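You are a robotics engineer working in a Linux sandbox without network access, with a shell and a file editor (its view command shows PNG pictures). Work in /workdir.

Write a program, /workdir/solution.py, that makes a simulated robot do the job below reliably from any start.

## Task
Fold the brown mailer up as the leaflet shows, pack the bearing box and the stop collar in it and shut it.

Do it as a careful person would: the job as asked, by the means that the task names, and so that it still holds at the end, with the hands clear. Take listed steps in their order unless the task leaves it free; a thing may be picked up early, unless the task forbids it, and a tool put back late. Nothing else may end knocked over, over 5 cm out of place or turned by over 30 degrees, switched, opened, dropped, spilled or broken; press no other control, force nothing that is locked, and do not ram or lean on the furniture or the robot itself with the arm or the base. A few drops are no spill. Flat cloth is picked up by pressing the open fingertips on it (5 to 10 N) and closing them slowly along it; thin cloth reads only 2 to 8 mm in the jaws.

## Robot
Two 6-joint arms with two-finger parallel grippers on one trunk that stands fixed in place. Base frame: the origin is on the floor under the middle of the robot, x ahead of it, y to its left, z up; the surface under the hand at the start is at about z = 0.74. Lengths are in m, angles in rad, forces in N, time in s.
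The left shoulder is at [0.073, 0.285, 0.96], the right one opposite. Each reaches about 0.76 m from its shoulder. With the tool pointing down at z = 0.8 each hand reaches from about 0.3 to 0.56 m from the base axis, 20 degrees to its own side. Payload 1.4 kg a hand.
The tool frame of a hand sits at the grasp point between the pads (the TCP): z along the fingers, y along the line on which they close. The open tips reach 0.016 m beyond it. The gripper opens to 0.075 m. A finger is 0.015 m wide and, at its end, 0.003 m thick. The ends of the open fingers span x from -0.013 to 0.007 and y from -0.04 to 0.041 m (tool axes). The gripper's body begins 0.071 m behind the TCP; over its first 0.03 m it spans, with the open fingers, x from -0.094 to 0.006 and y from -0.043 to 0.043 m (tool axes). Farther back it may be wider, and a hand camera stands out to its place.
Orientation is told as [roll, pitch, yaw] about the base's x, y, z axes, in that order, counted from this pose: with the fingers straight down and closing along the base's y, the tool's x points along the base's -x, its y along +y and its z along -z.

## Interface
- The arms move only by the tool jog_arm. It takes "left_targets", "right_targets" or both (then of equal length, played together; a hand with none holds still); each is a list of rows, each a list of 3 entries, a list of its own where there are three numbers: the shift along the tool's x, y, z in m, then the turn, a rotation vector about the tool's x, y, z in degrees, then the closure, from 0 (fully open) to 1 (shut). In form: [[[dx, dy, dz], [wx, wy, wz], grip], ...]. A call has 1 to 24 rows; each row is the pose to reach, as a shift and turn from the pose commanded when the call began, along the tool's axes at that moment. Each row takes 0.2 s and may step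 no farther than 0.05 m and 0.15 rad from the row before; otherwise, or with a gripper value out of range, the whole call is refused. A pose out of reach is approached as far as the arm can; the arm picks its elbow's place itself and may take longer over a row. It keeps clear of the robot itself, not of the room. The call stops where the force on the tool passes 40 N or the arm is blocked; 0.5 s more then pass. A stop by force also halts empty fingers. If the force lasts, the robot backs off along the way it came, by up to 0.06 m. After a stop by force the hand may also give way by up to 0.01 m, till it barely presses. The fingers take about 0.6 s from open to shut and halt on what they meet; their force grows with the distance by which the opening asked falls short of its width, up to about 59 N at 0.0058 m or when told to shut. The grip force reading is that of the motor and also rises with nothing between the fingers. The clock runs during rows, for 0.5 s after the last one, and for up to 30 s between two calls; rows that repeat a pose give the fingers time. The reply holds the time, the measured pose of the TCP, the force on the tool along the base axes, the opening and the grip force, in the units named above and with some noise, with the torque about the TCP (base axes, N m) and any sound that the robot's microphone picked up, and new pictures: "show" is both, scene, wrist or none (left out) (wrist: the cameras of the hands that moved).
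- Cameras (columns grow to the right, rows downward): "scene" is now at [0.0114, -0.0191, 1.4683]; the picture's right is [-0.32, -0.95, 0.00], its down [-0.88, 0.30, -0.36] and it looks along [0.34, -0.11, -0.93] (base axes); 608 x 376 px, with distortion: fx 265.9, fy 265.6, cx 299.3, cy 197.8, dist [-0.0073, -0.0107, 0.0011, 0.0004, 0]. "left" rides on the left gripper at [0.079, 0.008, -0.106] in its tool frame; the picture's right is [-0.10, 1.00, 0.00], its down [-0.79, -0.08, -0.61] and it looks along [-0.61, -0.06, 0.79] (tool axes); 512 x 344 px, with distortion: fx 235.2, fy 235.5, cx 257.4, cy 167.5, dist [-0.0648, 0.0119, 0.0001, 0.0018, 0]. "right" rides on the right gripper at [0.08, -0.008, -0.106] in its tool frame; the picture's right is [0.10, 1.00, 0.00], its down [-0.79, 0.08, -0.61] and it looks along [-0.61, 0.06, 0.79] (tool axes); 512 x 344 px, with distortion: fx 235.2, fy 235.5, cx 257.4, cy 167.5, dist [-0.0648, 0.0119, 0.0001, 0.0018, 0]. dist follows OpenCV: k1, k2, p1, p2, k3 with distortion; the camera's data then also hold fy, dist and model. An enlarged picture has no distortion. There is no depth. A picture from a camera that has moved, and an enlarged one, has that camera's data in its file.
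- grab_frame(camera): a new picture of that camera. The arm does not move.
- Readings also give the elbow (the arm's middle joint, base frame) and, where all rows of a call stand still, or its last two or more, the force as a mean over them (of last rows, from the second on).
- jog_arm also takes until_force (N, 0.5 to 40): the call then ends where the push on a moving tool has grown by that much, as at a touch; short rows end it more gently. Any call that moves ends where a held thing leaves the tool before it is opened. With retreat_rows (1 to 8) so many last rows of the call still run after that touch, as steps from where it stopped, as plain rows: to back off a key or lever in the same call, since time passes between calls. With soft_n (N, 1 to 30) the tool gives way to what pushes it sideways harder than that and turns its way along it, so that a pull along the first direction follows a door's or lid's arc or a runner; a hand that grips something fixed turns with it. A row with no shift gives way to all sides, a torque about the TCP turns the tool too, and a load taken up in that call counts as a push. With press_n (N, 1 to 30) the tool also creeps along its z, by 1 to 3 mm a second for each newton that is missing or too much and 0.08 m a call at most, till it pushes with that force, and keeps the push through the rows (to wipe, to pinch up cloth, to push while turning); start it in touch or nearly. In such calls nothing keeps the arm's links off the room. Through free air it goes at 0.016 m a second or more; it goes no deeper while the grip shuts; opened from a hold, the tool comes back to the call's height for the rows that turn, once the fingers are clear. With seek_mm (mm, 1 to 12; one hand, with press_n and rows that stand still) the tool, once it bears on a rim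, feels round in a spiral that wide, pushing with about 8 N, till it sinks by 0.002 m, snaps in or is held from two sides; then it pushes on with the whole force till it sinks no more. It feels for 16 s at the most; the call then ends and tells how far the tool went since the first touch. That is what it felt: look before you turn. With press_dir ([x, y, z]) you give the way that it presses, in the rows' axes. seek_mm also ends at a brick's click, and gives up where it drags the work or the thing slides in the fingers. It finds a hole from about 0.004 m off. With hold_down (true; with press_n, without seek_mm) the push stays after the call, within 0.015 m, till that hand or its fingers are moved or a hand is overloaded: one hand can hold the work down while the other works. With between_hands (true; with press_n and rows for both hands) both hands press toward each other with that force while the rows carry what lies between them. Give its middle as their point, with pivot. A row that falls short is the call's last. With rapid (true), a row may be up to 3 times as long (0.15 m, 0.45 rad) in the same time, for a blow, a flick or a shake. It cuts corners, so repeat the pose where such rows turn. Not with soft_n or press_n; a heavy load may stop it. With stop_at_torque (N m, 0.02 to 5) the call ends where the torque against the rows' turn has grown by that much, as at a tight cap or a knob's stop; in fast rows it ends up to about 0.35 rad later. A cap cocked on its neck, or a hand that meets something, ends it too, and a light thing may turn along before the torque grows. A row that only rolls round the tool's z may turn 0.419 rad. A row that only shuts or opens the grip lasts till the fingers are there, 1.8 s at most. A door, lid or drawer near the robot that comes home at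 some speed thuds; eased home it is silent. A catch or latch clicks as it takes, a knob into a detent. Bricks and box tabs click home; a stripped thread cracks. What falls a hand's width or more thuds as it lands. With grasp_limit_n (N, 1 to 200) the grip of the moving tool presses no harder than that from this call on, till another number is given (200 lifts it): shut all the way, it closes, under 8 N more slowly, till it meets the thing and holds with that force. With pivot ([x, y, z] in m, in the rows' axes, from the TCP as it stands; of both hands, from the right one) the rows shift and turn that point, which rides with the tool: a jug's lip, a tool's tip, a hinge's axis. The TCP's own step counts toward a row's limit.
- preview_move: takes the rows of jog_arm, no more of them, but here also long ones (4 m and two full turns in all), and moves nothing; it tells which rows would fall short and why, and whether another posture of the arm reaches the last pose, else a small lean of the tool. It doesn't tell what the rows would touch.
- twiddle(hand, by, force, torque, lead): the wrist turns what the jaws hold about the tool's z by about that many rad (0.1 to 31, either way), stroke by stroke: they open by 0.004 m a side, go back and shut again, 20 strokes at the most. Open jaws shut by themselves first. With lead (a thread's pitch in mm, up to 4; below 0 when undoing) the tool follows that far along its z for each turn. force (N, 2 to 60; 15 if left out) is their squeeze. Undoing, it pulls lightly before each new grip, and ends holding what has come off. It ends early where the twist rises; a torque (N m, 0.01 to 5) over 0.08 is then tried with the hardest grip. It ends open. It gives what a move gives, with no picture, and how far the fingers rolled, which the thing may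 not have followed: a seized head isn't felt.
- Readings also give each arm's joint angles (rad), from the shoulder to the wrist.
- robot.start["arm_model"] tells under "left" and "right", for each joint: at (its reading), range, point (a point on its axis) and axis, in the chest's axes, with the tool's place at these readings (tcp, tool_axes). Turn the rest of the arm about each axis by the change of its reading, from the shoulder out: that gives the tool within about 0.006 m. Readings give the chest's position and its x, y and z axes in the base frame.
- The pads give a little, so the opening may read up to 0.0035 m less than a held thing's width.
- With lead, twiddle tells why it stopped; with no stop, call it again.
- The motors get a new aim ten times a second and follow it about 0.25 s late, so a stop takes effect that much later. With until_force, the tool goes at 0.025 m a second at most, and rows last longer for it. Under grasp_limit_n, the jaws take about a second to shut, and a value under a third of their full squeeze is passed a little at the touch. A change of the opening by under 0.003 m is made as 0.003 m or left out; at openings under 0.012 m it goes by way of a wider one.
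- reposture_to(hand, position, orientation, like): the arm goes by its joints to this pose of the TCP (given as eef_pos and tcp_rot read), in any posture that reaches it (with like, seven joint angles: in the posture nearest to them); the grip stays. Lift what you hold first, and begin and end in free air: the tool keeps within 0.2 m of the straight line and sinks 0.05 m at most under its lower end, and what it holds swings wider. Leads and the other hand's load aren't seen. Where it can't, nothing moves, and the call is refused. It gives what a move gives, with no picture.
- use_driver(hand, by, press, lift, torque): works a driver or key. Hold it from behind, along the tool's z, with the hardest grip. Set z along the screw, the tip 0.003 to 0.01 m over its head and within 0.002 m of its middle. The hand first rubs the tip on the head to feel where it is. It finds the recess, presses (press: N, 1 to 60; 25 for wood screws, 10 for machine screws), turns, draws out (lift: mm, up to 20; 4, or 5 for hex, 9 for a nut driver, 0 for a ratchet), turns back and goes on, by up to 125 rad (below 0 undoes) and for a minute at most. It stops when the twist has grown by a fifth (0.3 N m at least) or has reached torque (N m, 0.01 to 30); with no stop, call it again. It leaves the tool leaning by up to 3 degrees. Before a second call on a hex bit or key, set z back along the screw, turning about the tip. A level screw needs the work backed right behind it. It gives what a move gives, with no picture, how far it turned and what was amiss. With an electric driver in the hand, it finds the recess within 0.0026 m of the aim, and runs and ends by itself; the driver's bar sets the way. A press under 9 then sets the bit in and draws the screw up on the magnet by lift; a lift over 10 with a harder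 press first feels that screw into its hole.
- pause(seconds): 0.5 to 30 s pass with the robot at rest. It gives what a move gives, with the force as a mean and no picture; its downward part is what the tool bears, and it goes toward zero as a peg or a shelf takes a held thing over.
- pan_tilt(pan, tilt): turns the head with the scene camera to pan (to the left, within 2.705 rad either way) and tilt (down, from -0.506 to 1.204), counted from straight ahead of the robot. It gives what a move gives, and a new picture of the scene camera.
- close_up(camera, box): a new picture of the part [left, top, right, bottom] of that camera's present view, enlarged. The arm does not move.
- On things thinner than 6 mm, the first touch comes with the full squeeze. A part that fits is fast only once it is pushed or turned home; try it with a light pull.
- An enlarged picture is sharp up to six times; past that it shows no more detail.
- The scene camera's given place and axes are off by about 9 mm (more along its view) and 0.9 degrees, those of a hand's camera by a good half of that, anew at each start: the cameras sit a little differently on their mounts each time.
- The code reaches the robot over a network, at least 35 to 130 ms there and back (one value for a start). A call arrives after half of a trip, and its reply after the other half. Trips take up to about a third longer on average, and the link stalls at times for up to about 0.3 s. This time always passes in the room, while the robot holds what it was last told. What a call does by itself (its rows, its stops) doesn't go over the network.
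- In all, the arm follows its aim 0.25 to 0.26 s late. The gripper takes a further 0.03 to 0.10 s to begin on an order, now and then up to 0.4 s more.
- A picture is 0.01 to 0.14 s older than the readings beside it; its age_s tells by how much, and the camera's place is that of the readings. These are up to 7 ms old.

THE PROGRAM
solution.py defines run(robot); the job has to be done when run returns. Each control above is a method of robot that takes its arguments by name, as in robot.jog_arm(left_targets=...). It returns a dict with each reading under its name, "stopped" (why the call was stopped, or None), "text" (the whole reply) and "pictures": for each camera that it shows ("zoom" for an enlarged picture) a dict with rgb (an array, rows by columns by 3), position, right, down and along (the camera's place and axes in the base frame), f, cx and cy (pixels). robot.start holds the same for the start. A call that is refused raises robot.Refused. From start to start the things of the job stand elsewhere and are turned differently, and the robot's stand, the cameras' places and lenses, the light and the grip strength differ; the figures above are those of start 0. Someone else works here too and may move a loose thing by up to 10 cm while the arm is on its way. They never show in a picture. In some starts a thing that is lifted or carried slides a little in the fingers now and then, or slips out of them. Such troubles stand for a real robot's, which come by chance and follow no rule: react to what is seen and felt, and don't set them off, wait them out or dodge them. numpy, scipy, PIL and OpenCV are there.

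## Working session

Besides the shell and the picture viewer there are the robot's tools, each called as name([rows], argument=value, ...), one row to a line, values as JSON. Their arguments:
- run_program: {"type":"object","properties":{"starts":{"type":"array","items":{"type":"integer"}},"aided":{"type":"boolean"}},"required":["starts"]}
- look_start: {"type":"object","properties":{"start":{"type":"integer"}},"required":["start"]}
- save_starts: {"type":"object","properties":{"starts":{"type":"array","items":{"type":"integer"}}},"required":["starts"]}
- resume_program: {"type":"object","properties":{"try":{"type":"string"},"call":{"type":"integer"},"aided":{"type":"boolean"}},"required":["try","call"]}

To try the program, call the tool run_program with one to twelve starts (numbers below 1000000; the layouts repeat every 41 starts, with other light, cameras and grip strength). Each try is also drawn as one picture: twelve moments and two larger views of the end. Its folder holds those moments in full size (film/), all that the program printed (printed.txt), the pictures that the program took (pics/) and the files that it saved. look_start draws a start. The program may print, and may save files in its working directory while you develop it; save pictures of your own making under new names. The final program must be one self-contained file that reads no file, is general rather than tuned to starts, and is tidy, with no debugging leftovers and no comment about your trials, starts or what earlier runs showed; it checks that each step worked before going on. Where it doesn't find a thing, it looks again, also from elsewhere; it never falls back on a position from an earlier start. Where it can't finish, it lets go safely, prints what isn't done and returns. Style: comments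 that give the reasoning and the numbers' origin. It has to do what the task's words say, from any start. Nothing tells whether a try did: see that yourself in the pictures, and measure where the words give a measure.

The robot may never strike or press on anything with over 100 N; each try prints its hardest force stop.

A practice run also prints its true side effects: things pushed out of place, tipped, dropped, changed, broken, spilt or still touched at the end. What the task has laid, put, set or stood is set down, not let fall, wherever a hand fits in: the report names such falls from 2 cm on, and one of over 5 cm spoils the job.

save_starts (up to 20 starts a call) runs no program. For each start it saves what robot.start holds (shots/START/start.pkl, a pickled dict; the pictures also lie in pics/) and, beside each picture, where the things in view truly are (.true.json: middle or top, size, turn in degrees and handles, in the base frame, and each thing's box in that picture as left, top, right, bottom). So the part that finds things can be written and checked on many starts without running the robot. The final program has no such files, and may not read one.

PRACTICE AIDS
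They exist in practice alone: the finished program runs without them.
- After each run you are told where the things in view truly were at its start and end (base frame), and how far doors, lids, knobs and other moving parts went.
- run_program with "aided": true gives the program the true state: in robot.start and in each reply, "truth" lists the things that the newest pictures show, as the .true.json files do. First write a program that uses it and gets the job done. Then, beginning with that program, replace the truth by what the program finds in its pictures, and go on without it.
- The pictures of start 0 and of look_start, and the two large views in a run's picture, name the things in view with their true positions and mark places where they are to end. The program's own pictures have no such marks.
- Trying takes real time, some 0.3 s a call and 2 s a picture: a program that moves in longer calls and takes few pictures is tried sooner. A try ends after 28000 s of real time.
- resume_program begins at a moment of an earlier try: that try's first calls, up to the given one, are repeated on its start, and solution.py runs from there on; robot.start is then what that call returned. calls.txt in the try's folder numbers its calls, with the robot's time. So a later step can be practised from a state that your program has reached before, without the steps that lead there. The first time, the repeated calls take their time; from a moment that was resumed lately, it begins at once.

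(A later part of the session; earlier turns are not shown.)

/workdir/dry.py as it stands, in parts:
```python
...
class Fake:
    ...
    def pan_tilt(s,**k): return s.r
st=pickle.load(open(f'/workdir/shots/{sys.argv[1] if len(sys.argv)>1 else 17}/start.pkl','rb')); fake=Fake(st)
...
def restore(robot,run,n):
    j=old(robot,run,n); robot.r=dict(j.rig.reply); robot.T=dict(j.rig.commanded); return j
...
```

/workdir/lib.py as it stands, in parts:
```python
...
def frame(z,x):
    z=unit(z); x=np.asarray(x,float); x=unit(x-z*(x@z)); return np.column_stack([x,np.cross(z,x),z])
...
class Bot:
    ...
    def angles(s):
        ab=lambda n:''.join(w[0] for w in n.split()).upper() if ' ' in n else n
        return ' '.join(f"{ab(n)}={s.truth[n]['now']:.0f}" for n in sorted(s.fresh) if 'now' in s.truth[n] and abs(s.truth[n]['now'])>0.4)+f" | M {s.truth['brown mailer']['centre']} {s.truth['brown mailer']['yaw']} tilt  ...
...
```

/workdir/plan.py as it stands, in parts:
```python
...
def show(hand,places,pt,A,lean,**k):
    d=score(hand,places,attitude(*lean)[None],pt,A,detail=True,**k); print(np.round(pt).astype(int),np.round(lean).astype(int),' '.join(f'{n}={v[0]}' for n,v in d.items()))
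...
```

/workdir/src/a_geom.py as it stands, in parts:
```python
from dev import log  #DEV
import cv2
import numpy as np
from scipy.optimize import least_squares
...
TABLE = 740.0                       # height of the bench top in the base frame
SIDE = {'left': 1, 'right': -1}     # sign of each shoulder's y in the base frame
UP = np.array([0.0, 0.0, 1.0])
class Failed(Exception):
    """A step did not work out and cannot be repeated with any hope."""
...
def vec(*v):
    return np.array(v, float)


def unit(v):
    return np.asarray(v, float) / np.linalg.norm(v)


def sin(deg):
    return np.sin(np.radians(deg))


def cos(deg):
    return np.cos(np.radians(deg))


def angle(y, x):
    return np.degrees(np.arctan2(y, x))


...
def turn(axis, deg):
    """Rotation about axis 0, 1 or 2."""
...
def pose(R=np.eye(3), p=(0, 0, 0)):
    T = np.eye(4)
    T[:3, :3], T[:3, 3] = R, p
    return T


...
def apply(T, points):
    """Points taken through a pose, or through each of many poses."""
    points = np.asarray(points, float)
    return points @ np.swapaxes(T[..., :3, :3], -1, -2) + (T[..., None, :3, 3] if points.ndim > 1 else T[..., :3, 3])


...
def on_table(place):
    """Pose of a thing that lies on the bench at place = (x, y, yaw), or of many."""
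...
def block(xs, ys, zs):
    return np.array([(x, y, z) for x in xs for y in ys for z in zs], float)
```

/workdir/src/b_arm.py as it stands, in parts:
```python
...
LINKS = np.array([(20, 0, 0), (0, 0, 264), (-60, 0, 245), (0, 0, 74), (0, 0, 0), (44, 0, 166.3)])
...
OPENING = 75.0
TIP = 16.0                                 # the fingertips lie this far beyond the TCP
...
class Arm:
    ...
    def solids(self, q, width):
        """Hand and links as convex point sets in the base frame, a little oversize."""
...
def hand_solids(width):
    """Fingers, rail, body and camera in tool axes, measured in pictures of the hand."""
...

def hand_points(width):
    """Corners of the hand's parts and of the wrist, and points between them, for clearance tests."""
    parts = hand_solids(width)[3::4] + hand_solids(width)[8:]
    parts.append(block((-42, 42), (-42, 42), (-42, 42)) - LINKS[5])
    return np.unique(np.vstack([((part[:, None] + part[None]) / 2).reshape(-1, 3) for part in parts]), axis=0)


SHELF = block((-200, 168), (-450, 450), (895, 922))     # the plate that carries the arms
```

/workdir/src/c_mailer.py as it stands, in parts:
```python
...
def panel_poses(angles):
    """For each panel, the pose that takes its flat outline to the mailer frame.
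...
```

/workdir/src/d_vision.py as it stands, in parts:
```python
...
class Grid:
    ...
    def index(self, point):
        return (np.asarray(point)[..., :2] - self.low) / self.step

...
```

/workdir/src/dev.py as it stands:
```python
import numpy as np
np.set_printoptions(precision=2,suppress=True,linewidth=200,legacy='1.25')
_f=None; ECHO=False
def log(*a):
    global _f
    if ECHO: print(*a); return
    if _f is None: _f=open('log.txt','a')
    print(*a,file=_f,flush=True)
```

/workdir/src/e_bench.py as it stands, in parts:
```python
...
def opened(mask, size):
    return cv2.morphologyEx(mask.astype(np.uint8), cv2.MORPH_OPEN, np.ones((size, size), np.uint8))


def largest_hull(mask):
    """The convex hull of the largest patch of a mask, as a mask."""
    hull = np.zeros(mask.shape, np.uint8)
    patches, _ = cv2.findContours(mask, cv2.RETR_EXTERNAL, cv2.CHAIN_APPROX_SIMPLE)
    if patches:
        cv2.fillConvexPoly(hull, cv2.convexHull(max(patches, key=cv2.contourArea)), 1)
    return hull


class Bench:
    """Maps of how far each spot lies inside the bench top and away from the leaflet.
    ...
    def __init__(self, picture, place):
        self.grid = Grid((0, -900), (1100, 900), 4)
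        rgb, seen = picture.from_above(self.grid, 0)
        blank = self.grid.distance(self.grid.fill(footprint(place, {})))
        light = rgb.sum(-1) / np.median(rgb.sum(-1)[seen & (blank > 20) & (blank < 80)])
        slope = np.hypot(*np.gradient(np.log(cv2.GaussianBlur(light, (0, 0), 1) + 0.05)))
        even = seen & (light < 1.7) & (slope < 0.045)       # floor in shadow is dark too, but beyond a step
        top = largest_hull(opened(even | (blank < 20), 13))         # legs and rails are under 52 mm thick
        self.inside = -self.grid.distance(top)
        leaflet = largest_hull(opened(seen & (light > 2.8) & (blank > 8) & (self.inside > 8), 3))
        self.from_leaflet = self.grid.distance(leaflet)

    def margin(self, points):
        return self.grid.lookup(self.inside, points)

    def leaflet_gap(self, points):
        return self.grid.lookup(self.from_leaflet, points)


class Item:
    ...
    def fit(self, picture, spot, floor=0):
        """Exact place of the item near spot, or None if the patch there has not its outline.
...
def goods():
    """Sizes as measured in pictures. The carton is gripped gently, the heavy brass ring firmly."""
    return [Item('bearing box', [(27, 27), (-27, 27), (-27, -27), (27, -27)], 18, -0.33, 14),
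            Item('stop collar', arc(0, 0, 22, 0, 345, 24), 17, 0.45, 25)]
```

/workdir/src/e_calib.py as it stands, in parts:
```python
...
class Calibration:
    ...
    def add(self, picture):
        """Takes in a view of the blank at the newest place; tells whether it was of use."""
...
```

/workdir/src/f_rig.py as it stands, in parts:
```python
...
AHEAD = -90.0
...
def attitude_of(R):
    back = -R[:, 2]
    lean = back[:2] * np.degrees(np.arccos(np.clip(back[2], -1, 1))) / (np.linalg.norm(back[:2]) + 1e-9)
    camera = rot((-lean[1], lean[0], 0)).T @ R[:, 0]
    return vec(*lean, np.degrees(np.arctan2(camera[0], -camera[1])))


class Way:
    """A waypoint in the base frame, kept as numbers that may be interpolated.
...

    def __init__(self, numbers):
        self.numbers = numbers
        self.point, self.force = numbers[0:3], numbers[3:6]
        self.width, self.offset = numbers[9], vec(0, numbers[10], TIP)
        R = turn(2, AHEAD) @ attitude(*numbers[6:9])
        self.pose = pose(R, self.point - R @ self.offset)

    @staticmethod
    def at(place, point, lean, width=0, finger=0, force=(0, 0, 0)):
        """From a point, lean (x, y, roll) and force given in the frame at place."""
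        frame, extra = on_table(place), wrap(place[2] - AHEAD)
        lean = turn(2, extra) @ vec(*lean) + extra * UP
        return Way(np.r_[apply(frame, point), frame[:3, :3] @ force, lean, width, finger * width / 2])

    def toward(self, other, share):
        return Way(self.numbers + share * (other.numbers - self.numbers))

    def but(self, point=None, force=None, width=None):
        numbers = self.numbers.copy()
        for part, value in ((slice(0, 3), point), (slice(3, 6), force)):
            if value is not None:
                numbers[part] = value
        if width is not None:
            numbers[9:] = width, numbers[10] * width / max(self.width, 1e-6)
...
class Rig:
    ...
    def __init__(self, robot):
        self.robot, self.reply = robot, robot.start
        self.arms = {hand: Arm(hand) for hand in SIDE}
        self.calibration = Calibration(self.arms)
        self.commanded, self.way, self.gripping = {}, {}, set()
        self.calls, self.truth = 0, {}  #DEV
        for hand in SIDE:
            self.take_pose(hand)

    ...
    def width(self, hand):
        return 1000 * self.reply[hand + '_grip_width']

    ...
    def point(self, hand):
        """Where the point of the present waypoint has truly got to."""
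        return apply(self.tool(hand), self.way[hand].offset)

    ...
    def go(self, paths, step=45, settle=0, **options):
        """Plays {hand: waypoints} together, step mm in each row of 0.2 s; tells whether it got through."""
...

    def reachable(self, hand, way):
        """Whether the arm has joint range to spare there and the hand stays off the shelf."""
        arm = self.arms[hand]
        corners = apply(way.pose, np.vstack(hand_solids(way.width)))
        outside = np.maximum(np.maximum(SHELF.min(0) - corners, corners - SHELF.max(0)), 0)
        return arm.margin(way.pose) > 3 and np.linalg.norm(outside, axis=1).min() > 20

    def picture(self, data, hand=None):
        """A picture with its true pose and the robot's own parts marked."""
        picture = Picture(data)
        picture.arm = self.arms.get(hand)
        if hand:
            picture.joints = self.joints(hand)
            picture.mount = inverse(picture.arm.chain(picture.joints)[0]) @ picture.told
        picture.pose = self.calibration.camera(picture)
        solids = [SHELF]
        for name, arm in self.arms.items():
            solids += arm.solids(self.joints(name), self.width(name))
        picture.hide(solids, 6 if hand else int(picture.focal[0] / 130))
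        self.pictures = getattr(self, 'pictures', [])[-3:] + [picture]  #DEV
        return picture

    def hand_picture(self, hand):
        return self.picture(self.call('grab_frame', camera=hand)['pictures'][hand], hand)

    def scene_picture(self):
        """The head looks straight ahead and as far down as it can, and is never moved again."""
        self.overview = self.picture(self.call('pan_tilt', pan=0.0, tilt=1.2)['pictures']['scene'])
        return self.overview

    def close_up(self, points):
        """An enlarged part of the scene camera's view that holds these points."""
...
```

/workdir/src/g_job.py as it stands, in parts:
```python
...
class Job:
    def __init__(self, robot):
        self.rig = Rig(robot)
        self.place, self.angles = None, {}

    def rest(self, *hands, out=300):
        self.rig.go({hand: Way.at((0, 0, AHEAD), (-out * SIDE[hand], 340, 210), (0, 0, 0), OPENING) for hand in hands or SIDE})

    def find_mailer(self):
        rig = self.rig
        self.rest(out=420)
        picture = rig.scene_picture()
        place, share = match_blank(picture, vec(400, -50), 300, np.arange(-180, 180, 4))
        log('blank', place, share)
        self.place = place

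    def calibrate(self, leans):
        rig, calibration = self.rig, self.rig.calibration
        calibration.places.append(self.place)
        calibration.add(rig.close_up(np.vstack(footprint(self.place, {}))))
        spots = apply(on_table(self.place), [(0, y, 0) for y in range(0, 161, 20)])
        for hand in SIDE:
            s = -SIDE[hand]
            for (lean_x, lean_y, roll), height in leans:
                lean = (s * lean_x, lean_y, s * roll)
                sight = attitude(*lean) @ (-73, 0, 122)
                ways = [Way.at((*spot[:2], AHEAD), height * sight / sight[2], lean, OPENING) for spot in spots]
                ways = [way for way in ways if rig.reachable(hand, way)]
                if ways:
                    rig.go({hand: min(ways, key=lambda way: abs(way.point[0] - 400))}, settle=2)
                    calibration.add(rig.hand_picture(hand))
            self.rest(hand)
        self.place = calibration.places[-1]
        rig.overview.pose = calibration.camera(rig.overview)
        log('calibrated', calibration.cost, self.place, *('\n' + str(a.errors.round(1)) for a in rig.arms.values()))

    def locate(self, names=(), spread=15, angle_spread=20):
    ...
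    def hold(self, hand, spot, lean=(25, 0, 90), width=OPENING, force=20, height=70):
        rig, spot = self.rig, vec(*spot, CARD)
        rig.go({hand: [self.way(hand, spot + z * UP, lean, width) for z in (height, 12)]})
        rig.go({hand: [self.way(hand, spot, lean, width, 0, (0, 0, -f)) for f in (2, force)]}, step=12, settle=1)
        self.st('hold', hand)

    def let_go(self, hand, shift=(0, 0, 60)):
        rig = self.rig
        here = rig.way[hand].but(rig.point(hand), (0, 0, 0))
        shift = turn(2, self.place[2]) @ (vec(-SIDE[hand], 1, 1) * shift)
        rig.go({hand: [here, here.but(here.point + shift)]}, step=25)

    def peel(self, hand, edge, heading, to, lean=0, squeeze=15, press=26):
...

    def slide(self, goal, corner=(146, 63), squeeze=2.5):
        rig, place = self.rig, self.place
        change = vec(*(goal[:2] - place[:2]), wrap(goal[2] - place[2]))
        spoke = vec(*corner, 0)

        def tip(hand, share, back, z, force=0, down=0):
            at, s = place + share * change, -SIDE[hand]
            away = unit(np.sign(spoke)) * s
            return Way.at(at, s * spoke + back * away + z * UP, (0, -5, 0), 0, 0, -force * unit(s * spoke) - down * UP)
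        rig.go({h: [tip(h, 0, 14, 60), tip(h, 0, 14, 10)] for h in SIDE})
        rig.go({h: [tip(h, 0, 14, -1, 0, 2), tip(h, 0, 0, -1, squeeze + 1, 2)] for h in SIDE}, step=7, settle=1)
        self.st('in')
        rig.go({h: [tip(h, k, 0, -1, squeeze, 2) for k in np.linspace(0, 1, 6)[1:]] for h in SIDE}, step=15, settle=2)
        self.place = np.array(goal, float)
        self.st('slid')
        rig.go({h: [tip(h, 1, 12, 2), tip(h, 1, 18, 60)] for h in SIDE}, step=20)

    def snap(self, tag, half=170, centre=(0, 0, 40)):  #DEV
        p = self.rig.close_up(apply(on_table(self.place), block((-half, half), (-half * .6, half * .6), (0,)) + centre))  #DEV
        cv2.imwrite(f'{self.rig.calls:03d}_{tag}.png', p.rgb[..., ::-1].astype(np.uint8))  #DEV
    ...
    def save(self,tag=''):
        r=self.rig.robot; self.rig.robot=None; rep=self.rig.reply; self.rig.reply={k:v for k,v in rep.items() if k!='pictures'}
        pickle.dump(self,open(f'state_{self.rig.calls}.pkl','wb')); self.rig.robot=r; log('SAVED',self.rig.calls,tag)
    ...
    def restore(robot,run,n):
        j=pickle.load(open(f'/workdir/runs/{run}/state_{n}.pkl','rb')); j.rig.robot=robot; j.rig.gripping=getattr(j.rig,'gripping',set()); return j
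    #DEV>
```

View /workdir/v/m.png

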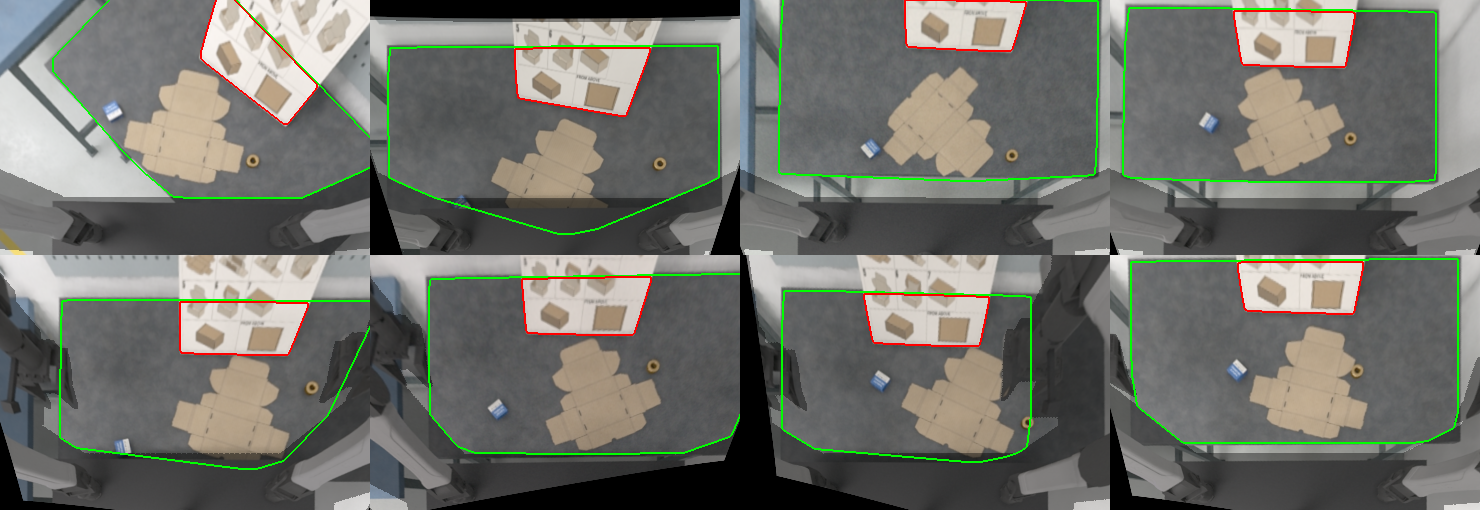

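```bash
cd /workdir; python3 - <<'E'
s=open('src/e_bench.py').read()
s=s.replace("        top = largest_hull(opened(even | (blank < 20), 13))         # legs and rails are under 52 mm thick\n",
"        top = largest_hull(opened(even | (blank < 20), 13))         # legs and rails are under 52 mm thick\n        top = largest_hull(top & (even | (blank < 0)), True)\n")
s=s.replace('''def largest_hull(mask):
    """The convex hull of the largest patch of a mask, as a mask."""''','''def largest_hull(mask, whole=False):
    """The convex hull of the largest patch of a mask, or of the whole of it, as a mask."""''')
s=s.replace("cv2.convexHull(max(patches, key=cv2.contourArea)), 1)","cv2.convexHull(np.vstack(patches) if whole else max(patches, key=cv2.contourArea)), 1)")
open('src/e_bench.py','w').write(s)
s=open('src/b_arm.py').read()
s=s.replace("def hand_points(width):","@lru_cache\ndef hand_points(width):")
s=s.replace('''    parts = hand_solids(width)[3::4] + hand_solids(width)[8:]
    parts.append(block((-42, 42), (-42, 42), (-42, 42)) - LINKS[5])
    return np.unique(np.vstack([((part[:, None] + part[None]) / 2).reshape(-1, 3) for part in parts]), axis=0)
''','''    solids = hand_solids(width)
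    parts = [solids[3], *solids[7:], block((-42, 42), (-42, 42), (-42, 42)) - LINKS[5]]
    return np.unique(np.vstack([((part[:, None] + part[None]) / 2).reshape(-1, 3) for part in parts]), axis=0)
''')
open('src/b_arm.py','w').write(s)
s=open('src/a_geom.py').read()
s=s.replace("import cv2\n","from functools import lru_cache\n\nimport cv2\n")
open('src/a_geom.py','w').write(s)
s=open('src/f_rig.py').read()
a=s.index("    def reachable("); b=s.index("    def picture(")
s=s[:a]+'''    def room(self, hand, poses, width=OPENING):
        """Clearance of the hand in each pose from shelf, leaflet and joint limits (3 mm to the degree)."""
        points = apply(poses, hand_points(width))
        shelf = np.linalg.norm(np.maximum(np.maximum(SHELF.min(0) - points, points - SHELF.max(0)), 0), axis=-1)
        gaps = np.minimum(shelf - 8, self.bench.leaflet_gap(points) if self.bench else 99)
        return np.minimum(gaps.min(-1), 3 * self.arms[hand].margin(poses))

    def room_along(self, hand, ways):
        return self.room(hand, np.array([way.pose for way in ways])).min()

'''+s[b:]
s=s.replace("        self.commanded, self.way, self.gripping = {}, {}, set()\n","        self.commanded, self.way, self.gripping = {}, {}, set()\n        self.overview = self.bench = None\n")
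s=s.replace('''    def toward(self, other, share):''','''    @staticmethod
    def of(T, width):
        """From a pose of the tool in the base frame."""
        return Way(np.r_[apply(T, TIP * UP), 0, 0, 0, attitude_of(turn(2, -AHEAD) @ T[:3, :3]), width, 0])

    def raised(self, height):
        return self.but(self.point + height * UP)

    def toward(self, other, share):''')
open('src/f_rig.py','w').write(s)
s=open('src/g_job.py').read()
s=s.replace("rig.reachable(hand, way)]","rig.room(hand, way.pose) > 12]")
s=s.replace("        self.place, self.angles = None, {}\n","        self.place, self.angles = None, {}\n        self.items = goods()\n")
s=s.replace('''    def find_mailer(self):''','''    def stand_aside(self):
        self.rig.go({hand: [Way.at((0, 0, AHEAD), (-420 * s, 340, 215), (0, -10, 0), OPENING),
                            Way.at((0, 0, AHEAD), (-600 * s, 240, 220), (20 * s, -10, 40 * s), OPENING)]
                     for hand, s in SIDE.items()})

    def see(self, item, picture, around=None):
        """Looks for the item in a picture and notes its place; tells whether it was found."""
        spot = item.spot(picture, self.rig.bench, around)
        if spot is not None and picture is self.rig.overview:
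            picture = self.rig.close_up(block((-65, 65), (-65, 65), (0,)) + (*spot, TABLE))
        place = None if spot is None else item.fit(picture, spot)
        if place is not None:
            item.place = place
        return place is not None

    def grasps(self, item, place, pitches):
        """Ways to hold the item at place, the jaws level and square to its sides: (roll, pitch, way)."""
        turns = np.arange(0, 360, 15) if item.round else np.arange(0, 360, 90) + place[2] - AHEAD
        return [(roll, pitch, Way.at((*place[:2], AHEAD), (0, 0, 4 + 6 * abs(sin(pitch))),
                                     (pitch * sin(roll), -pitch * cos(roll), roll), OPENING))
                for roll in wrap(turns) for pitch in pitches]

    def pick(self, item, hand, pitches):
        rig = self.rig
        for _ in range(6):
            def merit(grasp):
                roll, pitch, way = grasp
                return min(rig.room_along(hand, [way, way.raised(30), way.raised(70)]), 40) - 0.2 * abs(pitch) - 0.05 * abs(roll)
            aimed = item.place
            roll, pitch, way = max(self.grasps(item, aimed, pitches), key=merit)
            way = way.but(way.point - 8 * way.pose[:3, 2] / way.pose[2, 2] * (1, 1, 0))
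            log('grasp', roll, pitch, merit((roll, pitch, way)))
            rig.go({hand: way.raised(60)}, settle=1)
            if not self.see(item, rig.hand_picture(hand), aimed):
                raise Failed('item')
            change = item.place - aimed
            if np.linalg.norm(change[:2]) > 15 or (not item.round and abs((change[2] + 45) % 90 - 45) > 6):
                continue
            way = way.but(way.point + (*change[:2], 0))
            rig.go({hand: [way.raised(30), way]}, step=15, settle=1)
            self.st('down', hand)
            rig.gripping.add(hand)
            rig.go({hand: way}, settle=4, grasp_limit_n=item.squeeze)
            self.st('grip', hand)
            if abs(rig.width(hand) - item.width + 1.5) < 4:
                return roll, pitch, way
            self.release(hand)
        raise Failed('pick')

    def release(self, hand, width=OPENING, rise=60):
        rig = self.rig
        rig.gripping.discard(hand)
        way = rig.way[hand].but(width=width)
        rig.go({hand: [way] * 3 + [way.raised(rise)]}, step=20, grasp_limit_n=200)

    def park(self, item, hand, spot):
        rig = self.rig
        roll, pitch, way = self.pick(item, hand, (-20, 0, 20))
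        goal = way.but(way.point + (*(spot - item.place[:2]), 0))
        rig.go({hand: [way.raised(14), goal.raised(14)]}, step=20)
        self.st('carried', hand)
        rig.go({hand: goal.raised(-2)}, step=8, settle=1)
        self.st('set', hand)
        self.release(hand)
        self.see(item, rig.hand_picture(hand), spot)

    def find_mailer(self):''')
a=s.index("    def slide("); b=s.index("    def snap(")
s=s[:a]+'''    def slide(self, goal, corners, squeeze=3):
        rig, place = self.rig, self.place
        change = vec(*(goal[:2] - place[:2]), wrap(goal[2] - place[2]))

        def tip(hand, share, back, z, push=0, down=0, drag=0):
            spot, inward = vec(*corners[hand][:2], 0), vec(cos(corners[hand][2]), sin(corners[hand][2]), 0)
            here, ahead = on_table(place + share * change), on_table(place + (share + 0.01) * change)
            force = push * here[:3, :3] @ unit(sum(vec(*c[:2], 0) for c in corners.values()) - 2 * spot)
            force += drag * unit(apply(ahead, spot) - apply(here, spot)) - down * UP
            return self.upright(hand, apply(here, spot - back * inward + z * UP)).but(force=force)
        rig.go({h: [tip(h, 0, 14, 60), tip(h, 0, 14, 10)] for h in SIDE})
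        rig.go({h: [tip(h, 0, 14, -1, 0, 2), tip(h, 0, 0, -1, squeeze + 1, 2)] for h in SIDE}, step=7, settle=1)
        self.st('in')
        rig.go({h: [tip(h, k, 0, -1, squeeze, 2, 2.2) for k in np.linspace(0, 1, 6)[1:]] for h in SIDE}, step=12, settle=2)
        self.place = np.array(goal, float)
        self.st('slid')
        rig.go({h: [tip(h, 1, 0, 0), tip(h, 1, 10, 8), tip(h, 1, 14, 60)] for h in SIDE}, step=20)

    @staticmethod
    def upright(hand, point):
        """A shut hand at a point of the bench, leaning just a little for reach or off the shelf."""
        away = point[:2] - (60, 300 * SIDE[hand])
        lean = np.interp(np.linalg.norm(away), (400, 500), (0, -12)) * unit(away) + (np.interp(point[0], (200, 260), (12, 0)), 0)
        return Way(np.r_[point, 0, 0, 0, -lean[1], lean[0], -60 * SIDE[hand] + 0.4 * angle(away[1], away[0]), 0, 0])

'''+s[b:]
s=s.replace("j.rig.gripping=getattr(j.rig,'gripping',set()); return j","j.rig.gripping=getattr(j.rig,'gripping',set()); j.items=getattr(j,'items',goods()); j.rig.bench=getattr(j.rig,'bench',None); return j")
open('src/g_job.py','w').write(s)
E
cat > solution.py <<'E'
import sys; sys.path.insert(0,'/workdir/src')
from g_job import *
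def run(robot):
    j=Job.restore(robot,'021_start17',79); rig=j.rig; R,Lh='right','left'
    if not hasattr(j,'dry'):
        j.stand_aside(); rig.bench=Bench(rig.scene_picture(),j.place)
        for it in j.items: log(j.see(it,rig.overview))
        j.rest()
        for it,h in zip(j.items,(Lh,R)): j.park(it,h,vec(430,500*SIDE[h])); j.rest(h)
    j.slide(vec(345,-50,-95),{R:(146,63,225),Lh:(-146,-63,45)}); j.rest(); j.locate(); j.save()
    j.peel(R,(134.5,186),0,28,25); j.st('peeled',R)
    on=lambda th,x,y,z=-CARD/2,w=18: apply(panel_poses({'back':th,'right wing':w})['right wing'],(x,y,z))
    nr=lambda th: panel_poses({'back':th})['back'][:3,2]
    W=lambda p,lean,F=(0,0,0): j.way(R,p,lean,0,0,F)
    rig.go({R:W((160,180,70),(50,-10,0))})
    j.hold(Lh,(0,-5),(25,0,90),50,20)
    rig.go({R:[W((150,180,20),(55,-10,0)),W((145,180,2),(55,-10,0)),W((118,180,2),(55,-10,0))]},step=20); j.st('under',R); j.snap('under')
    def push(th): 
        k=[0,15,35,60,90,115,136]
        return W(on(th,114,180,-4),[np.interp(th,k,v) for v in ([55,62,70,70,52,40,40],[-10,-10,-10,0,10,10,10],[0]*7)],1.5*nr(th))
    for th in (10,20,35,50,65,80):
        rig.go({R:push(th)},step=15,settle=1); j.st(f'th {th}',R)
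    j.snap('80')
    rig.go({R:[push(th).but(force=0) for th in (65,50,35)]},step=25); j.st('back',R)
    j.let_go(Lh,(30,0,110)); j.hold(Lh,(200,0),(25,0,90),65,24,height=110)
    for th in (50,65,80,95,110,120,130,140,145):
        rig.go({R:push(th)},step=15,settle=1); j.st(f'th {th}',R)
    j.snap('140')
    rig.go({R:[push(th).but(force=0) for th in (130,115,100,85,68)]},step=25); j.st('back',R)
    j.let_go(R,(70,0,20)); j.let_go(Lh); j.rest(); j.angles.update({'back':75,'right wing':11}); j.locate(['back']); j.snap('end'); j.save()
E
./dry.py
```

```text
NEAR 90 {'table right': -2}
NEAR 94 {'table right': 12}
NEAR 102 {'table left': -14}
NEAR 116 {'table left': 3}
dry ok, t=211
```

resume_program(try="021_start17", call=79, aided=true)

```text
start 17: the program ran to its end; ended at 249 s after 67 calls; force stops 0; side effects: none; picture: runs/030_start17/film.png
truly, at the start (base frame, m): brown mailer middle [0.416, -0.052, 0.741], turned -105.0 degrees; bearing box middle [0.534, 0.222, 0.749], turned 45.0 degrees; brown mailer inside top [0.42, -0.053, 0.743], turned -105.0 degrees; stop collar middle [0.528, -0.239, 0.748], turned 26.0 degrees; brown mailer right inner wall middle [0.367, -0.24, 0.742], turned to -0.0 degrees (shut 90.0, open 0.0); brown mailer right wall top middle [0.376, -0.207, 0.742], turned to -0.0 degrees (shut 90.0, open 0.0); brown mailer right outer wall middle [0.385, -0.173, 0.742], turned to 0.0 degrees (shut 90.0, open 0.0); brown mailer right front ear middle [0.303, -0.141, 0.742], turned to 0.0 degrees (shut 90.0, open 0.0); brown mailer left inner wall middle [0.465, 0.136, 0.742], turned to 0.0 degrees (shut 90.0, open 0.0)
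truly, at the end (base frame, m): brown mailer middle [0.339, -0.056, 0.742], turned -96.0 degrees; bearing box middle [0.431, 0.495, 0.749], turned 45.0 degrees; brown mailer inside top [0.343, -0.056, 0.743], turned -96.0 degrees; stop collar middle [0.423, -0.499, 0.748], turned 27.0 degrees; brown mailer right inner wall middle [0.32, -0.249, 0.742], turned to 0.0 degrees (shut 90.0, open 0.0); brown mailer right wall top middle [0.323, -0.215, 0.742], turned to 0.0 degrees (shut 90.0, open 0.0); brown mailer right outer wall middle [0.327, -0.18, 0.742], turned to 0.0 degrees (shut 90.0, open 0.0); brown mailer right back ear middle [0.414, -0.178, 0.742], turned to 0.1 degrees (shut 90.0, open 0.0); brown mailer left inner wall middle [0.358, 0.138, 0.742], turned to 0.0 degrees (shut 90.0, open 0.0); brown mailer right front ear middle [0.242, -0.161, 0.742], turned to 0.0 degrees (shut 90.0, open 0.0); brown mailer left wall top middle [0.355, 0.104, 0.742], turned to -0.0 degrees (shut 90.0, open 0.0); brown mailer right lid wing middle [0.503, -0.176, 0.752], turned to 23.8 degrees (shut 90.0, open 0.0); brown mailer left outer wall middle [0.351, 0.069, 0.742], turned to -0.0 degrees (shut 90.0, open 0.0); brown mailer left front ear middle [0.264, 0.067, 0.742], turned to 0.0 degrees (shut 90.0, open 0.0); brown mailer back wall middle [0.427, -0.064, 0.742], turned to 0.8 degrees (shut 90.0, open 0.0); brown mailer left back ear middle [0.437, 0.05, 0.742], turned to 0.0 degrees (shut 90.0, open 0.0)
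truly, parts that move: brown mailer right inner wall turns from 90 (shut) to 0 (open) degrees: -0 at the start, -0 to -0 on the way, 0 at the end; brown mailer right wall top turns from 90 (shut) to 0 (open) degrees: -0 at the start, -0 to -0 on the way, 0 at the end; brown mailer right outer wall turns from 90 (shut) to 0 (open) degrees: 0 at the start, 0 to 0.3 on the way, 0 at the end; brown mailer right front ear turns from 90 (shut) to 0 (open) degrees: 0 at the start, 0 to 0 on the way, 0 at the end; brown mailer left inner wall turns from 90 (shut) to 0 (open) degrees: 0 at the start, 0 to 0 on the way, 0 at the end; brown mailer left wall top turns from 90 (shut) to 0 (open) degrees: 0.2 at the start, -0 to 0.2 on the way, -0 at the end; brown mailer left front ear turns from 90 (shut) to 0 (open) degrees: 0 at the start, 0 to 0 on the way, 0 at the end; brown mailer left outer wall turns from 90 (shut) to 0 (open) degrees: 0 at the start, 0 to 0 on the way, -0 at the end
```

```bash
cd /workdir; ./rr 70; ./vv 2 0.7
```

```text
/workdir/runs/030_start17/
 item bearing box [534.8 222.7 45.6] miss 1.0 36
True
 item stop collar [533.4 -235.7 19.5] miss 1.3 36
True
grasp 45.61407967117134 0 37.71929601644143
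 item bearing box [535.9 228.5 43.9] miss 2.0 36
87 141s down l [-233.7 120.5 9.1] e[1 3 5] F[-0.4 1.2 0.7] w74.7 | M[404, -2, 742] -93.0
88 144s grip l [-232.6 118.8 5.8] e[2 1 2] F[0.1 0.6 0.3] w53.6 | M[404, -2, 742] -93.0
89 148s carried l [-498.9 -0.7 17.3] e[3 -1 -1] F[1.5 -0.7 -1.4] w53.6 | M[404, -2, 742] -93.0
90 149s set l [-501.1 1.5 11.5] e[1 1 10] F[0.9 -0.2 3.9] w53.6 | M[404, -2, 742] -93.0
 item bearing box [431.7 503.9 44.9] miss 1.9 36
grasp -75 0 36.25
 item stop collar [535.6 -236.9 -31.6] miss 1.7 36
96 158s down r [230.7 141.7 8.9] e[1 4 5] F[-0.4 2.3 -0.8] w75.0 | M[404, -2, 742] -93.0
97 161s grip r [230.3 136.2 4.7] e[0 -1 1] F[0.1 -0.9 0] w42.4 | M[404, -2, 742] -93.0
98 165s carried r [496.4 41 15.4] e[-1 -2 -3] F[-1.1 -1 -1.6] w42.4 | M[404, -2, 742] -93.0
99 166s set r [498.2 42.6 4.9] e[1 -1 3] F[-0.4 -0.6 0.9] w42.4 | M[404, -2, 742] -93.0
 item stop collar [431 -499.4 -21.2] miss 1.7 36
104 177s in l [-146.2 -67.4 -0.9] e[-0 -4 0] F[-4.8 -2.6 1.6] w0.0 r [154 69.2 0.4] e[8 6 1] F[5 2.9 1.3] w0.0 | M[407, -8, 742] -92.0
105 180s slid l [-146.1 -64.4 -0.8] e[-0 -1 0] F[-3.7 0.7 2.7] w0.0 r [151 60.6 0.9] e[5 -2 2] F[1.6 3.5 3.9] w0.0 | M[339, -53, 742] -96.0
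locate [344.4 -52.2 -94.9] moved [-0.6 -2.2 0.1] 222 0.94 | M[339, -53, 742] -95.0
SAVED 108 
110 192s down r [70.1 181.9 2.4] e[6 -4 -3] F[-3.6 0.3 26.7] w74.7 | M[339, -53, 742] -95.0
111 193s closed r [73.7 181.6 2.5] e[9 -4 -3] F[-1.4 0 26.6] w66.7 | M[339, -56, 742] -96.0
112 197s tilted r [76.6 179.2 8] e[12 -7 2] F[1.7 -1.7 28] w62.1 | RLW=37 M[339, -56, 742] -96.0
114 200s peeled r [74.8 179.3 64.6] e[2 -2 -3] F[0.9 -2.1 0.2] w74.7 | RLW=14 M[339, -56, 742] -96.0
117 210s hold l [-2.8 -6.5 3.5] e[-3 -2 0] F[0.5 0.3 21.1] w49.0 | RLW=14 M[339, -56, 741] -96.0
NEAR 118 {'table right': 12}
118 211s under r [125.9 184 1.6] e[8 4 -0] F[2.2 1.7 0.1] w0.0 | RLW=17 M[339, -55, 741] -96.0
120 213s th 10 r [118.1 179.6 28.1] e[4 2 -1] F[1.5 1 -0.8] w0.0 | BW=4 lid=2 RLW=36 M[339, -55, 741] -96.0
121 214s th 20 r [116.3 173 44.5] e[3 2 -5] F[0.7 0.9 -1.9] w0.0 | BW=9 lid=5 RLW=38 M[339, -55, 741] -96.0
122 215s th 35 r [116 156.5 70.5] e[2 2 -7] F[1.3 1.4 -1.2] w0.0 | BW=13 lid=7 RLW=56 M[339, -55, 741] -96.0
123 217s th 50 r [113.4 126.1 101] e[-0 -5 1] F[-0.6 -0.4 -0.3] w0.0 | BW=1 RLW=24 M[339, -55, 741] -96.0
124 218s th 65 r [113.3 100.5 118] e[-0 -3 2] F[0.5 0.8 -0.8] w0.0 | BW=1 RLW=24 M[339, -55, 741] -96.0
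125 220s th 80 r [113.8 67.6 124.8] e[0 -4 1] F[-0.1 0.9 -0.7] w0.0 | BW=1 RLW=24 M[339, -55, 741] -96.0
127 222s back r [113.3 155.6 80.7] e[-0 1 3] F[0.7 -0.1 0.9] w0.0 | BW=1 RLW=24 M[339, -55, 741] -96.0
130 228s hold l [-200.8 -3.4 3.5] e[-1 -3 1] F[-0.1 -0.4 24] w64.9 | BW=1 RLW=24 M[339, -55, 742] -96.0
131 230s th 50 r [112.2 127 101.9] e[-1 -4 2] F[0.3 -1.3 0.6] w0.0 | BW=1 RLW=24 M[339, -55, 742] -96.0
132 231s th 65 r [112.4 100.1 117.8] e[-1 -3 2] F[0.1 0.9 1] w0.0 | BW=1 RLW=24 M[339, -55, 742] -96.0
133 232s th 80 r [114.6 68.2 125.4] e[1 -4 1] F[0.3 0.5 0.6] w0.0 | BW=1 RLW=24 M[339, -55, 742] -96.0
134 234s th 95 r [115.2 33.3 123.8] e[2 -6 -0] F[-0.1 0.1 0.4] w0.0 | BW=1 RLW=24 M[339, -55, 742] -96.0
135 235s th 110 r [115.5 0.8 114.2] e[2 -8 -1] F[0.1 0.5 0.6] w0.0 | BW=1 M[339, -55, 742] -96.0
136 236s th 120 r [116.5 -18 103.8] e[3 -7 -2] F[-0.3 0.1 -0.3] w0.0 | BW=1 M[339, -55, 742] -96.0
137 238s th 130 r [117 -33.4 90] e[3 -6 -2] F[0.1 0.8 -0.1] w0.0 | BW=1 M[339, -55, 742] -96.0
138 239s th 140 r [116.7 -46.5 75.6] e[3 -4 -1] F[-0.5 0.7 0.4] w0.0 | BW=1 M[339, -55, 742] -96.0
139 240s th 145 r [116.8 -53 66.3] e[3 -5 -1] F[0.4 -0.7 0] w0.0 | BW=1 M[339, -55, 742] -96.0
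141 242s back r [113.5 95.6 120] e[-0 -1 2] F[-0.1 -0.2 0.3] w0.0 | BW=1 RLW=24 M[339, -55, 742] -96.0
locate [344.4 -55 -95.1 77.5] moved [0.1 -2.8 -0.2] 131 0.57 | BW=1 RLW=24 M[339, -56, 742] -96.0
SAVED 146 
28.03:36
```

```bash
cd /workdir
cat > p1.py <<'E'
from plan import *
pl=[(344,-52,-95)]
for th,lean in ((5,(60,-10,0)),(15,(70,-10,0)),(35,(72,-10,0)),(60,(68,0,0)),(60,(68,0,30)),(80,(58,8,0)),(90,(52,12,0)),(100,(46,14,0)),(115,(40,10,0)),(136,(35,5,0))):
    A={'back':th,'lid':5,'right wing':35 if th<50 else 18}
    show('right',pl,on('lid',A,70,186,-5),A,lean,t0=20)
E
python3 p1.py
cat > solution.py <<'E'
import sys; sys.path.insert(0,'/workdir/src')
from g_job import *
def run(robot):
    j=Job.restore(robot,'030_start17',108); rig=j.rig; R,Lh='right','left'
    j.peel(R,(134.5,186),0,28,25); j.st('peeled',R)
    on=lambda th,x,y,z=-CARD/2: apply(panel_poses({'back':th,'lid':4})['lid'],(x,y,z))
    nr=lambda th: panel_poses({'back':th})['back'][:3,2]
    W=lambda p,lean,F=(0,0,0): j.way(R,p,lean,0,0,F)
    rig.go({R:W((160,186,70),(50,-10,0))})
    j.hold(Lh,(0,-5),(25,0,90),50,20)
    rig.go({R:[W((150,186,20),(55,-10,0)),W((145,186,2),(55,-10,0)),W((118,186,2),(55,-10,0))]},step=20); j.st('under',R)
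    for p,l in (((95,186,6),58),((70,186,11),61)):
        rig.go({R:W(p,(l,-10,0),(-1.5,0,1))},step=12,settle=1); j.st('in',R)
    j.snap('under')
    def push(th): 
        k=[0,15,35,60,80,100,115,136]
        return W(on(th,68,186,-4),[np.interp(th,k,v) for v in ([60,70,72,68,58,46,40,35],[-10,-10,-10,0,8,14,10,5],[0]*8)],2*nr(th))
    for th in (10,20,35,50,65,80):
        rig.go({R:push(th)},step=15,settle=1); j.st(f'th {th}',R)
    j.snap('80')
    rig.go({R:[push(th).but(force=0) for th in (65,50,35)]},step=25); j.st('back',R)
    j.let_go(Lh,(30,0,110)); j.hold(Lh,(200,0),(25,0,90),65,24,height=110)
    for th in (50,65,80,95,110,120,130,140,145):
        rig.go({R:push(th)},step=15,settle=1); j.st(f'th {th}',R)
    j.snap('140')
    rig.go({R:[push(th).but(force=0) for th in (130,115,100,85,68)]},step=25); j.st('back',R)
    j.let_go(R,(100,0,20)); j.let_go(Lh); j.rest(); j.angles.update({'back':75,'right wing':15}); j.locate(['back']); j.snap('end'); j.save(); robot.pan_tilt(pan=2.5,tilt=-0.5)
E
./dry.py
```

```text
[ 70 186  14] [ 60 -10   0] card=-4 table=11 ik=61 shelf=99 q=[0, 61, 86, 9, -58, 19]
[ 70 182  36] [ 70 -10   0] card=-3 table=18 ik=41 shelf=99 q=[-2, 61, 89, 0, -68, 24]
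[ 70 162  77] [ 72 -10   0] card=-4 table=55 ik=37 shelf=99 q=[-2, 52, 97, -2, -69, 26]
[ 70 121 114] [68  0  0] card=-4 table=101 ik=41 shelf=99 q=[-1, 46, 94, 29, -68, 12]
[ 70 121 114] [68  0 30] card=-4 table=89 ik=41 shelf=99 q=[1, 42, 96, 29, -67, -15]
[ 70  78 129] [58  8  0] card=2 table=123 ik=59 shelf=99 q=[2, 40, 94, 47, -59, 6]
[ 70  56 131] [52 12  0] card=6 table=128 ik=70 shelf=99 q=[4, 38, 94, 53, -53, 7]
[ 70  33 129] [46 14  0] card=12 table=132 ik=69 shelf=99 q=[6, 35, 98, 54, -48, 9]
[ 70   1 119] [40 10  0] card=17 table=133 ik=90 shelf=76 q=[10, 25, 111, 43, -41, 15]
[ 70 -37  91] [35  5  0] card=26 table=111 ik=96 shelf=24 q=[14, 17, 127, 28, -35, 22]
NEAR 114 {'table right': -2}
NEAR 118 {'table right': 12}
NEAR 119 {'table right': 12}
NEAR 120 {'table right': 12}
NEAR 128 {'table left': -14}
NEAR 142 {'table left': 3}
dry ok, t=253
```

resume_program(try="030_start17", call=108, aided=true)

```text
start 17: the program ran to its end; ended at 256 s after 41 calls; force stops 0; side effects: none; picture: runs/031_start17/film.png
truly, at the start (base frame, m): brown mailer middle [0.416, -0.052, 0.741], turned -105.0 degrees; bearing box middle [0.534, 0.222, 0.749], turned 45.0 degrees; brown mailer inside top [0.42, -0.053, 0.743], turned -105.0 degrees; stop collar middle [0.528, -0.239, 0.748], turned 26.0 degrees; brown mailer right inner wall middle [0.367, -0.24, 0.742], turned to -0.0 degrees (shut 90.0, open 0.0); brown mailer right wall top middle [0.376, -0.207, 0.742], turned to -0.0 degrees (shut 90.0, open 0.0); brown mailer right outer wall middle [0.385, -0.173, 0.742], turned to 0.0 degrees (shut 90.0, open 0.0); brown mailer right front ear middle [0.303, -0.141, 0.742], turned to 0.0 degrees (shut 90.0, open 0.0);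 brown mailer left inner wall middle [0.465, 0.136, 0.742], turned to 0.0 degrees (shut 90.0, open 0.0)
truly, at the end (base frame, m): brown mailer middle [0.329, -0.045, 0.742], turned -96.0 degrees; bearing box middle [0.431, 0.495, 0.749], turned 45.0 degrees; brown mailer inside top [0.333, -0.045, 0.743], turned -96.0 degrees; stop collar middle [0.423, -0.498, 0.748], turned 27.0 degrees; brown mailer right lid wing middle [0.406, -0.157, 0.856], turned to 21.6 degrees (shut 90.0, open 0.0); brown mailer right inner wall middle [0.309, -0.238, 0.742], turned to -0.0 degrees (shut 90.0, open 0.0); brown mailer right back ear middle [0.384, -0.166, 0.77], turned to -1.0 degrees (shut 90.0, open 0.0); brown mailer right wall top middle [0.312, -0.204, 0.742], turned to -0.0 degrees (shut 90.0, open 0.0); brown mailer right outer wall middle [0.316, -0.169, 0.742], turned to 0.0 degrees (shut 90.0, open 0.0); brown mailer left inner wall middle [0.349, 0.148, 0.742], turned to 0.2 degrees (shut 90.0, open 0.0); brown mailer tuck flap middle [0.452, -0.058, 0.931], turned to 0.1 degrees (shut 90.0, open 0.0); brown mailer lid middle [0.425, -0.055, 0.852], turned to 1.2 degrees (shut 90.0, open 0.0); brown mailer left wall top middle [0.345, 0.114, 0.742], turned to -0.2 degrees (shut 90.0, open 0.0); brown mailer left lid wing middle [0.436, 0.05, 0.853], turned to 0.0 degrees (shut 90.0, open 0.0); brown mailer right front ear middle [0.231, -0.15, 0.742], turned to 0.0 degrees (shut 90.0, open 0.0); brown mailer left outer wall middle [0.342, 0.079, 0.742], turned to 0.0 degrees (shut 90.0, open 0.0)
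truly, parts that move: brown mailer right inner wall turns from 90 (shut) to 0 (open) degrees: -0 at the start, -0 to -0 on the way, -0 at the end; brown mailer right wall top turns from 90 (shut) to 0 (open) degrees: -0 at the start, -0 to -0 on the way, -0 at the end; brown mailer right outer wall turns from 90 (shut) to 0 (open) degrees: 0 at the start, 0 to 0.5 on the way, 0 at the end; brown mailer right front ear turns from 90 (shut) to 0 (open) degrees: 0 at the start, 0 to 0 on the way, 0 at the end; brown mailer left inner wall turns from 90 (shut) to 0 (open) degrees: 0 at the start, 0 to 0.7 on the way, 0.2 at the end; brown mailer left wall top turns from 90 (shut) to 0 (open) degrees: 0.2 at the start, -0.2 to 0.9 on the way, -0.2 at the end; brown mailer left front ear turns from 90 (shut) to 0 (open) degrees: 0 at the start, 0 to 0.5 on the way, 0.5 at the end; brown mailer left outer wall turns from 90 (shut) to 0 (open) degrees: 0 at the start, -0.1 to 0.9 on the way, 0 at the end
```

```bash
cd /workdir; ./rr 70; ./vv 2 0.7
```

```text
/workdir/runs/031_start17/
110 192s down r [70.9 182 2.7] e[6 -4 -3] F[-3.4 0.3 27.2] w74.7 | M[339, -54, 742] -95.0
111 194s closed r [74.8 181.5 2] e[10 -4 -3] F[-1.5 0.1 26.8] w67.1 | M[339, -56, 742] -96.0
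112 196s tilted r [75.1 179.6 8.3] e[11 -6 3] F[0.7 0.2 25.9] w62.1 | RLW=37 M[339, -56, 742] -96.0
114 200s peeled r [74.2 180 65.2] e[1 -1 -3] F[-0.7 -0.3 -0.2] w74.7 | RLW=13 M[339, -56, 742] -96.0
117 210s hold l [-1.6 -7.3 4.3] e[-2 -2 1] F[0.6 -1 20.1] w49.0 | RLW=13 M[339, -56, 741] -96.0
NEAR 118 {'table right': 12}
118 212s under r [127.4 190.4 2.1] e[9 4 0] F[3.5 1.1 0.9] w0.0 | RLW=16 M[339, -56, 741] -96.0
NEAR 119 {'table right': 12}
119 214s in r [99.1 189.4 9.9] e[4 3 4] F[1.9 0.6 -0.4] w0.0 | RLW=44 M[339, -56, 741] -96.0
NEAR 120 {'table right': 12}
120 215s in r [80.2 193.8 10.8] e[10 8 -0] F[4.5 1.2 -1.4] w0.0 | BW=4 lid=2 RLW=47 M[340, -54, 741] -94.0
122 216s th 10 r [78.8 192.7 22.1] e[11 9 -3] F[3.4 1.8 -1.5] w0.0 | BW=9 lid=4 RLW=42 M[340, -54, 741] -94.0
123 217s th 20 r [77.4 186.5 39.8] e[9 8 -7] F[2.5 2.3 -2.4] w0.0 | BW=16 lid=7 RLW=39 M[340, -54, 741] -94.0
124 218s th 35 r [78 171.6 70.2] e[10 9 -6] F[3.3 2 -1.7] w0.0 | BW=31 lid=8 RLW=36 M[340, -54, 741] -94.0
125 220s th 50 r [78.1 143.7 97.8] e[10 4 -3] F[1.9 -1.1 -0.7] w0.0 | BW=48 lid=8 RLW=29 M[340, -54, 741] -94.0
126 221s th 65 r [78.5 115.3 113.2] e[11 5 -6] F[3.5 1.4 -1.4] w0.0 | BW=63 lid=8 RLW=22 M[340, -54, 741] -94.0
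127 223s th 80 r [79.7 82.5 121.4] e[12 4 -8] F[4.2 2.4 0.1] w0.0 | BW=79 lid=7 RLW=22 M[340, -54, 741] -94.0
129 225s back r [70.3 166.8 80.7] e[2 4 4] F[1.2 0.7 1.2] w0.0 | BW=44 lid=3 RLW=27 M[340, -54, 741] -94.0
132 232s hold l [-201.3 -2.4 4] e[-1 -2 1] F[1.1 -0.8 23.8] w64.9 | BW=39 lid=2 RLW=24 M[329, -45, 742] -96.0
133 233s th 50 r [66.7 134.8 103.1] e[-1 -5 2] F[-0.1 0.8 -0.5] w0.0 | BW=49 LOW=1 LWT=1 lid=2 RLW=25 M[329, -45, 746] -96.0 tilt 2
134 234s th 65 r [66.9 107.9 119.6] e[-1 -3 0] F[0.6 1.2 -1.1] w0.0 | BW=62 LIW=1 LOW=1 LWT=1 lid=3 RLW=22 M[329, -45, 747] -96.0 tilt 2
135 236s th 80 r [67.9 77.3 128.3] e[-0 -1 -1] F[0.4 1.5 0.3] w0.0 | BW=76 lid=5 RLW=22 M[329, -45, 746] -96.0 tilt 2
136 237s th 95 r [69.4 44.1 129.9] e[1 -0 -1] F[0 1.8 0] w0.0 | BW=90 lid=5 RLW=22 M[329, -45, 742] -96.0
137 238s th 110 r [69.9 9.3 122] e[2 -2 -1] F[0.6 1.3 0.2] w0.0 | BW=106 lid=5 RLW=22 M[329, -45, 742] -96.0
138 240s th 120 r [70.4 -11.4 112.5] e[2 -3 -1] F[-0.1 1.9 0.3] w0.0 | BW=117 lid=5 RLW=22 M[329, -45, 742] -96.0
139 241s th 130 r [69.5 -29.8 99.1] e[2 -2 -1] F[-0.6 3 0.4] w0.0 | lid=5 RLW=22 M[329, -45, 742] -96.0
140 242s th 140 r [70.2 -44.3 84.4] e[2 -1 0] F[0.9 1.7 1.2] w0.0 | LBE=-1 lid=8 RBE=-1 RLW=22 M[329, -45, 742] -96.0
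141 243s th 145 r [70.2 -50.7 76.3] e[2 -1 1] F[1.9 1.3 1.9] w0.0 | LBE=-3 lid=13 RBE=-3 RLW=22 M[329, -45, 742] -96.0
143 246s back r [68.2 105.1 123.5] e[0 1 2] F[-0.6 2.4 -0.8] w0.0 | BW=70 LBE=-1 lid=1 RBE=-1 RLW=22 M[329, -45, 742] -96.0
locate [333.7 -44.3 -95.4 71.9] moved [-10.7 7.9 -0.5] 189 0.9 | lid=1 RBE=-1 RLW=22 M[329, -45, 742] -96.0
SAVED 148 
28.03:39
```

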